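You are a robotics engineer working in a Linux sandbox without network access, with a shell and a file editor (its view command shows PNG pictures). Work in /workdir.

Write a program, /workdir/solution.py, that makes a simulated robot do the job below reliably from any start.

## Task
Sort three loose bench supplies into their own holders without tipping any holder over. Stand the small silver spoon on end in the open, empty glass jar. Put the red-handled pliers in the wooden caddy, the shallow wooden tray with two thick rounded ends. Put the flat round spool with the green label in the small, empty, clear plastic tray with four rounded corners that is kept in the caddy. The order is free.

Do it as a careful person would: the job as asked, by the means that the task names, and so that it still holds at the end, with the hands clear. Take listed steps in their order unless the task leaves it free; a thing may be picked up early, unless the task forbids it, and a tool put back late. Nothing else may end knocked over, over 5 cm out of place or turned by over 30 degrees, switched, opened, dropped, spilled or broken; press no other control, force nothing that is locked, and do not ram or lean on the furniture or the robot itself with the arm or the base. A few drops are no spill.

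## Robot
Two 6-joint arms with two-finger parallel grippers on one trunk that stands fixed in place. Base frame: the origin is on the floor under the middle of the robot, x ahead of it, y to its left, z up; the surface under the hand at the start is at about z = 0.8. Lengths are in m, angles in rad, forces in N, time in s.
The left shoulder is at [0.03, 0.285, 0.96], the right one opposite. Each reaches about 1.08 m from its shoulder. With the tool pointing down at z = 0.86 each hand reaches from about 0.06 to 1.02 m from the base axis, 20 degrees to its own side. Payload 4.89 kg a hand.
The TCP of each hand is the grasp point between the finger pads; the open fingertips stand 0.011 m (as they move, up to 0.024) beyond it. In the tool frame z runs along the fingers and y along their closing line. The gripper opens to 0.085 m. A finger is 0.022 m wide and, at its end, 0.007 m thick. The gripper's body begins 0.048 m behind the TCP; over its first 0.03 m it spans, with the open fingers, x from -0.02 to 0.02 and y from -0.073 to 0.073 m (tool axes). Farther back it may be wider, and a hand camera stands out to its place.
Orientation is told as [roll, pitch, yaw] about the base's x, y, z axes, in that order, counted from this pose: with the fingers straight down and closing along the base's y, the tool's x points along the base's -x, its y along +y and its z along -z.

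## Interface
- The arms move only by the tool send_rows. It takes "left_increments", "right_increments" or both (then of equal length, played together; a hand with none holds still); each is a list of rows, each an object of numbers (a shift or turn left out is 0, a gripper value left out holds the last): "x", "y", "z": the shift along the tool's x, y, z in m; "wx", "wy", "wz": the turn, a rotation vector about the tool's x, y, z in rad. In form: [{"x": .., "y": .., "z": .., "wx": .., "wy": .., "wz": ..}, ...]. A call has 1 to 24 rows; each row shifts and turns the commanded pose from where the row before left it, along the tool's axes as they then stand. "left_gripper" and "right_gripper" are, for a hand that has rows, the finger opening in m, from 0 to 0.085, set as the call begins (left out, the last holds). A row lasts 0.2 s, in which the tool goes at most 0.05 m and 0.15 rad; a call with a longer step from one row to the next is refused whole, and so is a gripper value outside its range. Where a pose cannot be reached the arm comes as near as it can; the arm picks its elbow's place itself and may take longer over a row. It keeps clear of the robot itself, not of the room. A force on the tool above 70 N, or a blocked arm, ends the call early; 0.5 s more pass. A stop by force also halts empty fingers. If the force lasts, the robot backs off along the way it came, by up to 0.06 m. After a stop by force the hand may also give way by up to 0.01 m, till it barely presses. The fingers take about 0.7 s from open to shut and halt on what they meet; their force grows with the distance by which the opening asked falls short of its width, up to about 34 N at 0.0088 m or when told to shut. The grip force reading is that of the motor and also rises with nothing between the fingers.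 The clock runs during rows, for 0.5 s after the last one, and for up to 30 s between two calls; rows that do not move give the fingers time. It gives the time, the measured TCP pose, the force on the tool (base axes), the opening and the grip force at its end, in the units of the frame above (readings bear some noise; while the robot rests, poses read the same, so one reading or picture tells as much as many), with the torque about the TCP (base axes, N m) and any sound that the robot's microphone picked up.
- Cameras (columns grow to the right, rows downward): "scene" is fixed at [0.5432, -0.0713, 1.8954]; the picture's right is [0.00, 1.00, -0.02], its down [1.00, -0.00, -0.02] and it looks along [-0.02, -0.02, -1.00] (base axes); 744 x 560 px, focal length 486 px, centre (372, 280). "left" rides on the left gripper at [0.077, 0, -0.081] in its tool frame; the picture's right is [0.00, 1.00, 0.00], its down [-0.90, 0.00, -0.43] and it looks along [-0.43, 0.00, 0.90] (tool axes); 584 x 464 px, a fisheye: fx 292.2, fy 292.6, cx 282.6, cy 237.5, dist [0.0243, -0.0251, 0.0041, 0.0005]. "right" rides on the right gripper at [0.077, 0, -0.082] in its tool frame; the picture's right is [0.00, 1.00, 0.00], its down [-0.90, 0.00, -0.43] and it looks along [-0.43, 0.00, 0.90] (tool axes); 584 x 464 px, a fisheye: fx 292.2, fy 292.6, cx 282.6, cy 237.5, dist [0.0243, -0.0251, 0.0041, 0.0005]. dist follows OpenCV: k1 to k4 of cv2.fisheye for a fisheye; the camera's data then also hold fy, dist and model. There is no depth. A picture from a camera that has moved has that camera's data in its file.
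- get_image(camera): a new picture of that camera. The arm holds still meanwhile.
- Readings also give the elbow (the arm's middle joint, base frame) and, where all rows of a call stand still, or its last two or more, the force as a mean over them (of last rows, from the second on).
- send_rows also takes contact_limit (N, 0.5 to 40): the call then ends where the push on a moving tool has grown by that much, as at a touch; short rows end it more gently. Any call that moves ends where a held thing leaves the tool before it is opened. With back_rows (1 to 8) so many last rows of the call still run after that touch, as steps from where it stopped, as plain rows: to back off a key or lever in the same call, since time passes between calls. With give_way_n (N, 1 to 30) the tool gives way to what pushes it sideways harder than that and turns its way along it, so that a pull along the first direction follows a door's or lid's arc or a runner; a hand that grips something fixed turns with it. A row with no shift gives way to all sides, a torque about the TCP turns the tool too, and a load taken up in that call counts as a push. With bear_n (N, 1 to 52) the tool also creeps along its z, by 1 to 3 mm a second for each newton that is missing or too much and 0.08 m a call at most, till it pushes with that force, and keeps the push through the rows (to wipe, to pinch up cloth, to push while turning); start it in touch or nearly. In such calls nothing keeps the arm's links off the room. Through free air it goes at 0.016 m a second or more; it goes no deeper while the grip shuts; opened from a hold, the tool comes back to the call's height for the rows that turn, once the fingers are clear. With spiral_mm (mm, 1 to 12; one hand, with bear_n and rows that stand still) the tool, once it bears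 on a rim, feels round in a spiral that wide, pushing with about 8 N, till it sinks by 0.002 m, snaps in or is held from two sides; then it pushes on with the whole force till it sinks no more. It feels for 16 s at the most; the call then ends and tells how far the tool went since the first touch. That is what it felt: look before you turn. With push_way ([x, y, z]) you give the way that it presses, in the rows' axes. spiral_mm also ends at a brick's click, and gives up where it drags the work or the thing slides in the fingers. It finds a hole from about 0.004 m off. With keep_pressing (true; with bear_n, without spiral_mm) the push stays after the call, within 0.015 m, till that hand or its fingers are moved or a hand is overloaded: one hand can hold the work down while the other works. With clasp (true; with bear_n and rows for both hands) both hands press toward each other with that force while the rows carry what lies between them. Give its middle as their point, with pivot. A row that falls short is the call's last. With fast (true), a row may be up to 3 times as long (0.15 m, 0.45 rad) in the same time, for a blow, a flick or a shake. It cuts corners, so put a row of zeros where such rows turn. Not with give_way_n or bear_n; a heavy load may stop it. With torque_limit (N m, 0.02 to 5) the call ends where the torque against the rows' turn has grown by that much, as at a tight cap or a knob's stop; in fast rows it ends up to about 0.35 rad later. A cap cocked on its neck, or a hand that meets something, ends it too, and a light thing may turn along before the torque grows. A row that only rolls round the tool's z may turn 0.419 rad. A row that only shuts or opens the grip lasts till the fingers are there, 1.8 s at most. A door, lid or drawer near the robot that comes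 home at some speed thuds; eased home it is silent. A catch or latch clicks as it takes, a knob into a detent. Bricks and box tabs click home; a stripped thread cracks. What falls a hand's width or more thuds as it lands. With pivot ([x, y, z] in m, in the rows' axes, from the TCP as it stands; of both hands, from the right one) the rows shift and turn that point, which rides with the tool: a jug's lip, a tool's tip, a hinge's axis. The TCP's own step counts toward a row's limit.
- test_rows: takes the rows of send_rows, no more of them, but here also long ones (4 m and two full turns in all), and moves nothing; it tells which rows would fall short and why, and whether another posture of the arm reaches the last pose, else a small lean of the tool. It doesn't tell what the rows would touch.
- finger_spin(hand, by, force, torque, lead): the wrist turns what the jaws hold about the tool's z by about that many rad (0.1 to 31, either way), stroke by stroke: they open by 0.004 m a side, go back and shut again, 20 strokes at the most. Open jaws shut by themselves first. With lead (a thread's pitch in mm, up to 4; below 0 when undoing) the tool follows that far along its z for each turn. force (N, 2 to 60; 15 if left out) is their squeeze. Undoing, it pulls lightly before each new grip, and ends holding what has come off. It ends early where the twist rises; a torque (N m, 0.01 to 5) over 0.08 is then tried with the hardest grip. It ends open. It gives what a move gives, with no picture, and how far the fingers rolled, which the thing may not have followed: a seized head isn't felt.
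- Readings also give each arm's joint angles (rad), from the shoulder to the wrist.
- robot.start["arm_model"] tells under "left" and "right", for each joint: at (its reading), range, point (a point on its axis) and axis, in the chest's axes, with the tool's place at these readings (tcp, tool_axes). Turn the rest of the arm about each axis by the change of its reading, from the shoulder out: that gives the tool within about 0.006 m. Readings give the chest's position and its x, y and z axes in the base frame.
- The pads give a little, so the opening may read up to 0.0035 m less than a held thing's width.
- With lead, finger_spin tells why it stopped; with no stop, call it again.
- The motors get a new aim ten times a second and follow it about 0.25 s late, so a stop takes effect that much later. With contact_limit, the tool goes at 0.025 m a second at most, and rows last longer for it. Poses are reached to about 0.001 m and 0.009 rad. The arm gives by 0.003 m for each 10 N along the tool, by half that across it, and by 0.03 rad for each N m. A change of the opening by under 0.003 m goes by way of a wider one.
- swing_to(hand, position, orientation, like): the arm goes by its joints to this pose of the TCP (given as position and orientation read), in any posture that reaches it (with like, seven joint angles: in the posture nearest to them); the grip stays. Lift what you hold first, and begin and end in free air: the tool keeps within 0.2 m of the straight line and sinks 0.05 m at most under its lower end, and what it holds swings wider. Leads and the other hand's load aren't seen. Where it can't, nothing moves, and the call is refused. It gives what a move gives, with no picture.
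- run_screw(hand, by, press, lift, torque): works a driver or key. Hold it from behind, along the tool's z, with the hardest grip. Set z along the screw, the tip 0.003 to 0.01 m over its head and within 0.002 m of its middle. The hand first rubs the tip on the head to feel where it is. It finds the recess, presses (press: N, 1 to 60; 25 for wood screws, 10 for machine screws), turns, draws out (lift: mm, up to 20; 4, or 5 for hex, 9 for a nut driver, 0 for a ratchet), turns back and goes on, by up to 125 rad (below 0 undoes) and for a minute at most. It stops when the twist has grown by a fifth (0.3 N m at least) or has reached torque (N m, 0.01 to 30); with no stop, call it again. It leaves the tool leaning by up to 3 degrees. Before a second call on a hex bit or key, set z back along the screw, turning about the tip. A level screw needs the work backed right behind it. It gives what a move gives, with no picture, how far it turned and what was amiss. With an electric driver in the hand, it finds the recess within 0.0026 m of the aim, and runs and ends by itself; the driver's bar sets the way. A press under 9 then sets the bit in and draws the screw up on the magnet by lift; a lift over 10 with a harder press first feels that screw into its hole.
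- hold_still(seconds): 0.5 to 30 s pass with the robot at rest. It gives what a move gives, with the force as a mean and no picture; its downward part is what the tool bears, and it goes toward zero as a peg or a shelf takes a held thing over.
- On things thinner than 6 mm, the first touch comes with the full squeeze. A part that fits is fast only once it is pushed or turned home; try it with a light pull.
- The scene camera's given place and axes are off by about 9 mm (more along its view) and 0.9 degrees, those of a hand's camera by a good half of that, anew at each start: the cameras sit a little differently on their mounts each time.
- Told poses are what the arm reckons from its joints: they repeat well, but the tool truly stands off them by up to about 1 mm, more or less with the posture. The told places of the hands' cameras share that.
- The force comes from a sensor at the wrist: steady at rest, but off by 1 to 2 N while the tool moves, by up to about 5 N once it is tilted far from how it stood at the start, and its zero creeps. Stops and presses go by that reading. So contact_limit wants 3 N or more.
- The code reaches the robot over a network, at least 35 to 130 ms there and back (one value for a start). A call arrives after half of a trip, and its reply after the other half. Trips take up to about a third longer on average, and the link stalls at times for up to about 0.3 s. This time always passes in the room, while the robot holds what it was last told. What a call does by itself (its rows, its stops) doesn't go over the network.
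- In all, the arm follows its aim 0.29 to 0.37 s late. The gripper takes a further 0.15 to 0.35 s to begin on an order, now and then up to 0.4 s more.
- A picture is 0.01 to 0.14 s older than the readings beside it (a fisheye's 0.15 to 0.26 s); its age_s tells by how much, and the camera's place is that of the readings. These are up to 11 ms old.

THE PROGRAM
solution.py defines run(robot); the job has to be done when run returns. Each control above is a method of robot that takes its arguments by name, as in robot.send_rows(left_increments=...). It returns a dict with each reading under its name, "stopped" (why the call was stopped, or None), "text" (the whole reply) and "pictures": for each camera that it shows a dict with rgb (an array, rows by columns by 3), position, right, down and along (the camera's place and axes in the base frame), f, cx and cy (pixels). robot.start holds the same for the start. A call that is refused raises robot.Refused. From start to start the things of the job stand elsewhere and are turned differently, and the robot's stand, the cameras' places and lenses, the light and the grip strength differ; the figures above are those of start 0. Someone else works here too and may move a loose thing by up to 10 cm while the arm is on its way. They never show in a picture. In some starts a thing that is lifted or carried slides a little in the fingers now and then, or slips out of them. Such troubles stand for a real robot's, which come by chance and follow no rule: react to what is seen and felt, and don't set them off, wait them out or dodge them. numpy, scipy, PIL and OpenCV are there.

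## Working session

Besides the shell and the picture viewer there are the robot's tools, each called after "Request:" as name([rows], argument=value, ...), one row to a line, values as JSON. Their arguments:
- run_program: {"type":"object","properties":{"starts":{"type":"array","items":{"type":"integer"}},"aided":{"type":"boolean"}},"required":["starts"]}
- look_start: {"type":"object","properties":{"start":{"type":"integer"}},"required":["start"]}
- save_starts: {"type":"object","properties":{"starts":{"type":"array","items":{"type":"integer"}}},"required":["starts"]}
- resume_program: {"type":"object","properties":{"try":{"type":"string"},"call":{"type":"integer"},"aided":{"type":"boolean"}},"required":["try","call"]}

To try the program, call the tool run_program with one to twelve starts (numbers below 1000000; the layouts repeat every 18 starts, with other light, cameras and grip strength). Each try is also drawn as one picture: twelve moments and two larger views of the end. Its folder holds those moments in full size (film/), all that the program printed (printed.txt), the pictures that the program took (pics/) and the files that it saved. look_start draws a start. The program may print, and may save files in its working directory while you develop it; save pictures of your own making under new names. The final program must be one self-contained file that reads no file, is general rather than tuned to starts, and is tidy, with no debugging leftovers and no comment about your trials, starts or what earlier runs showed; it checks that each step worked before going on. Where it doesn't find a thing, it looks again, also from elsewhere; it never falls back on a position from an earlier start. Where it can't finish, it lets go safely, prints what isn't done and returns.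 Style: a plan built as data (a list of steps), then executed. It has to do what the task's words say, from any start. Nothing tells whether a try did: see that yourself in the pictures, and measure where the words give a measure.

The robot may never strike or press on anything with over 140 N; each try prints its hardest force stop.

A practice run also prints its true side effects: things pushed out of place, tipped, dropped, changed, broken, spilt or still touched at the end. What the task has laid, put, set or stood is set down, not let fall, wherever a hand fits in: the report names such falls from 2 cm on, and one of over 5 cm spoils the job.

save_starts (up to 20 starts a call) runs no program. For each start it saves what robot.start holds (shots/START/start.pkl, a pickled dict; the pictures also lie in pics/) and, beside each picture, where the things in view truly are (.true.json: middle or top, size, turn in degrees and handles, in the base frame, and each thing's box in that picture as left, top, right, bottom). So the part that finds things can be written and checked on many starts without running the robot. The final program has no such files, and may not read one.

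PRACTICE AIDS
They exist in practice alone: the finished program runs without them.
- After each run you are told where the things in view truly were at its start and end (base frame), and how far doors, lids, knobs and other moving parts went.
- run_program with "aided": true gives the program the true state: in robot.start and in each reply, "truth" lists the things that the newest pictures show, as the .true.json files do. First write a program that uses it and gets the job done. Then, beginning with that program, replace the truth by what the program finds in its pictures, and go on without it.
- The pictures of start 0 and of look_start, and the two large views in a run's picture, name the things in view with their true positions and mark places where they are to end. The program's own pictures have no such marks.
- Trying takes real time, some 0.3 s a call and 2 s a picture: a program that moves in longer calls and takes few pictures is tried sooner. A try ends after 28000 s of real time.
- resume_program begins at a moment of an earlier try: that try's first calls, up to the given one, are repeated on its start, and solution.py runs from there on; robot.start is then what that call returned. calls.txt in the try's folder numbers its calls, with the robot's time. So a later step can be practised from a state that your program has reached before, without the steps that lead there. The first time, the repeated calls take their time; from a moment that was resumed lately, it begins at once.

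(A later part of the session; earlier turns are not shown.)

View /tmp/jar105.png

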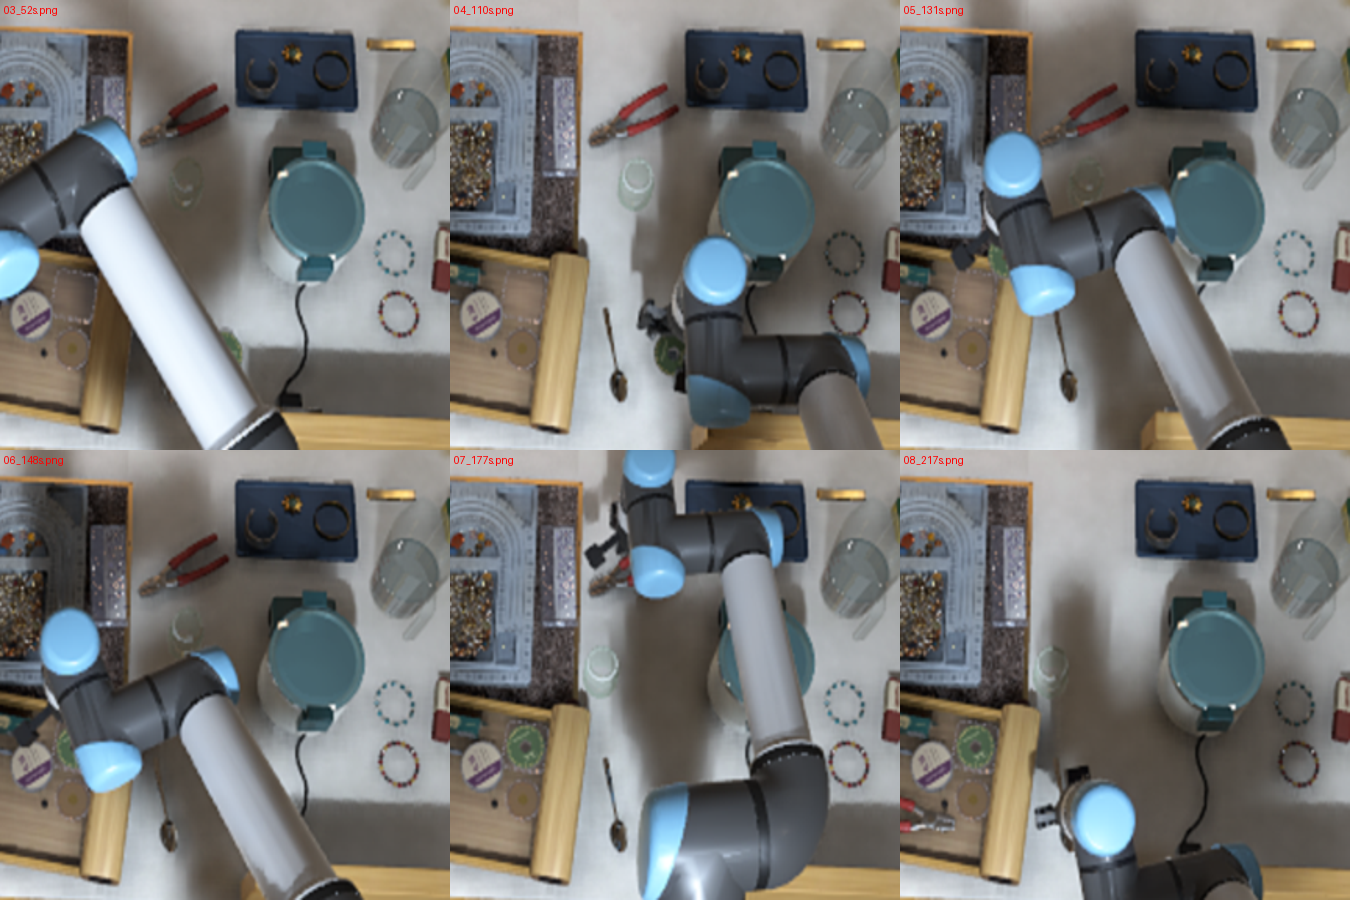

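View /tmp/ends.png

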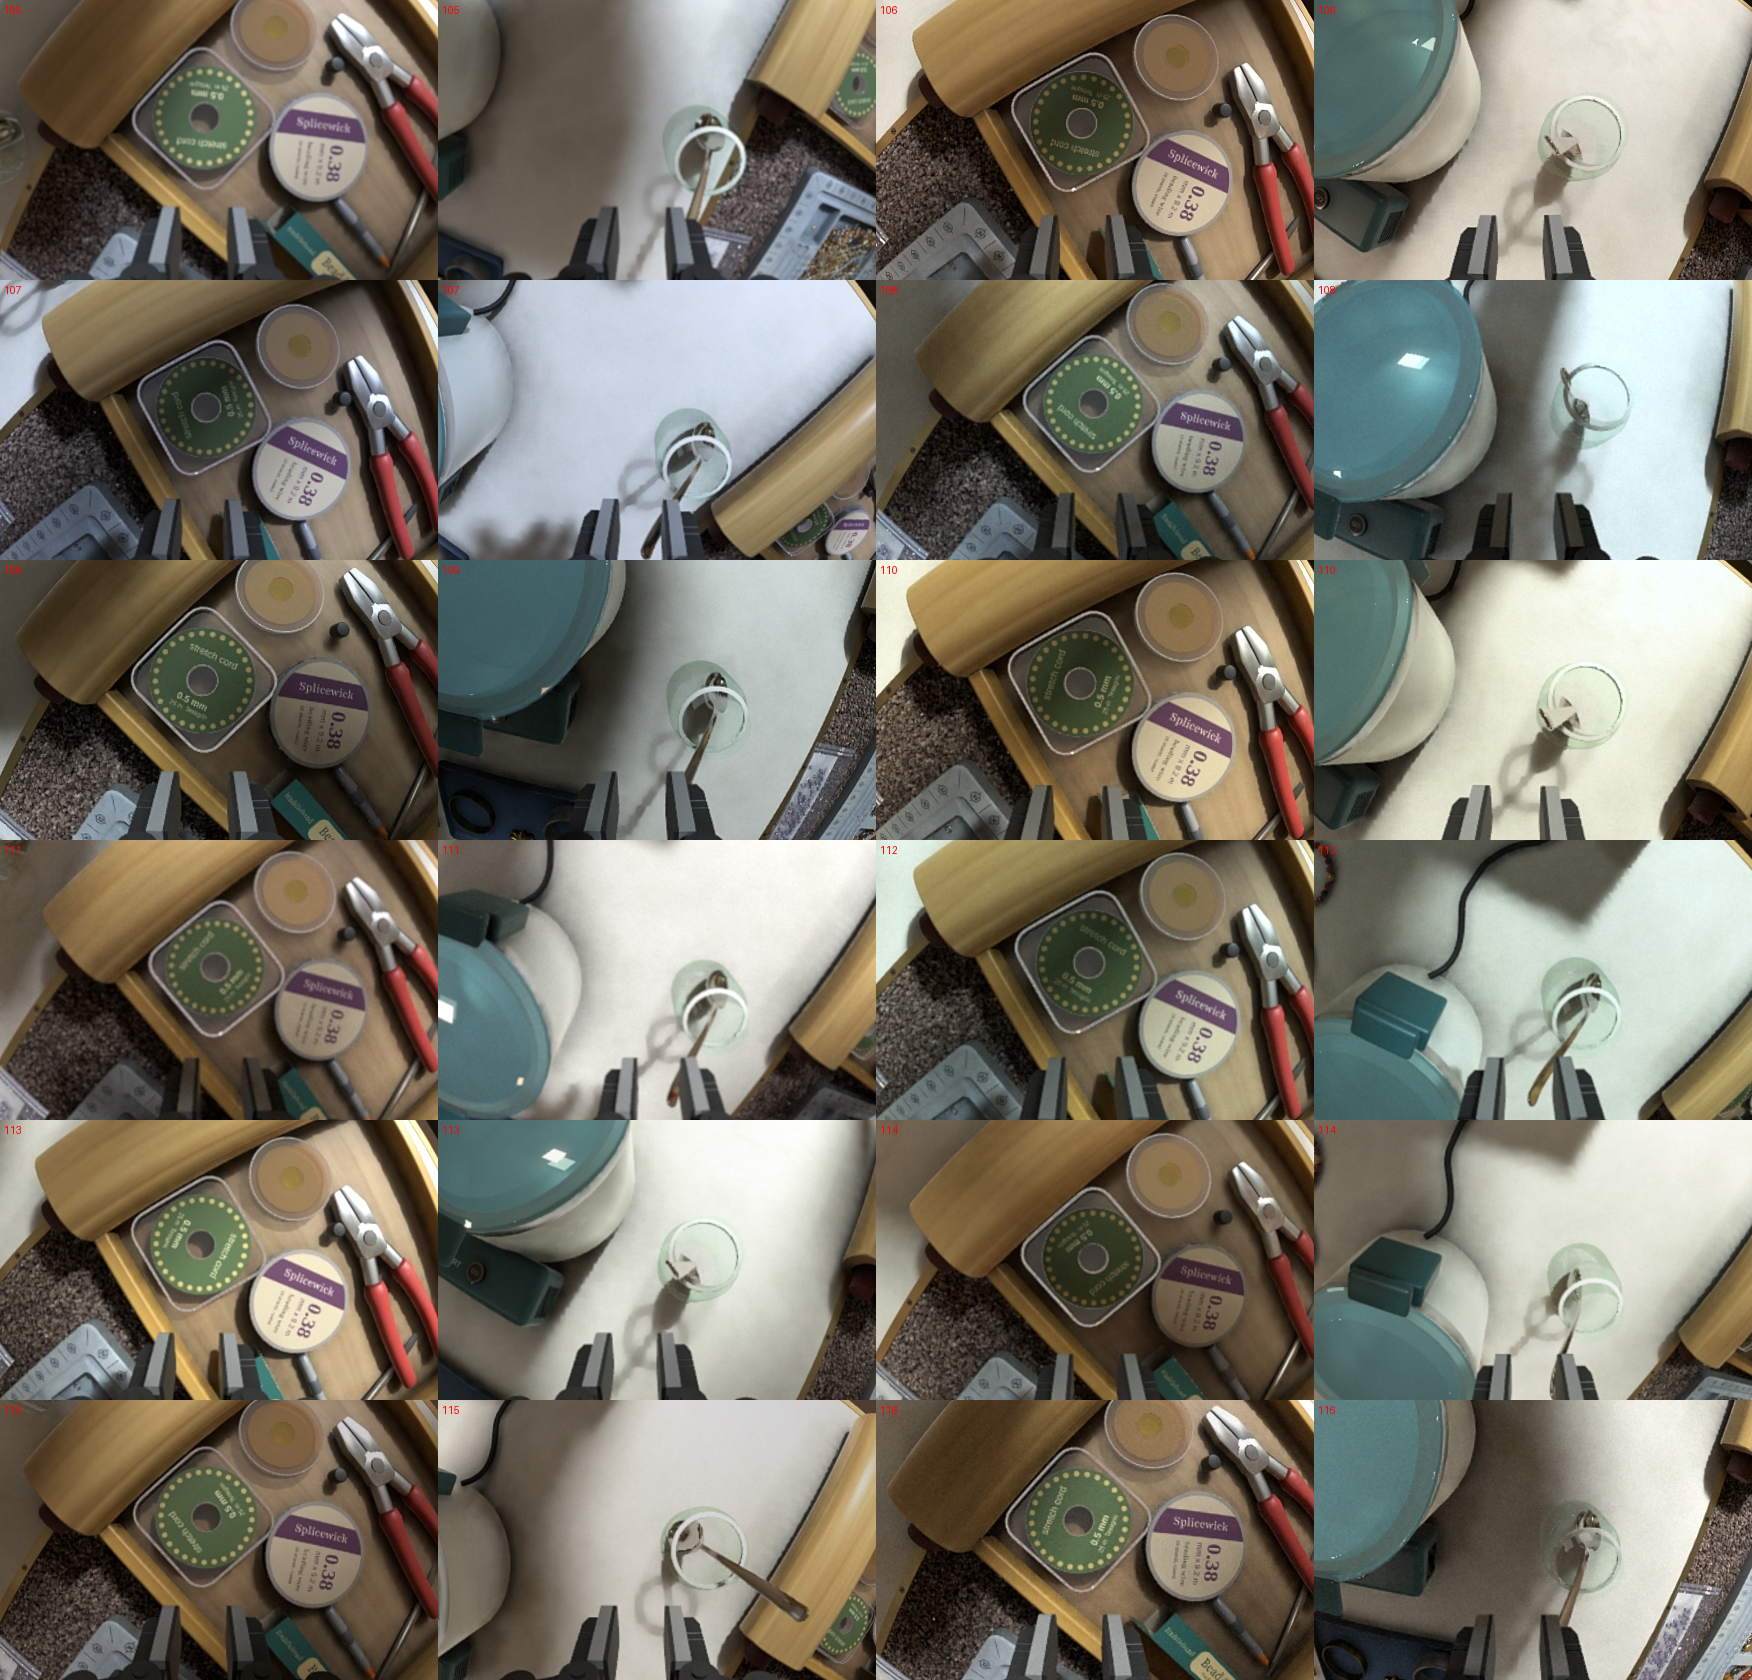

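```bash
cd /workdir && cmp solution.py runs/027_start116/solution.py && echo "solution.py is the tested file"
```

```text
solution.py is the tested file
```

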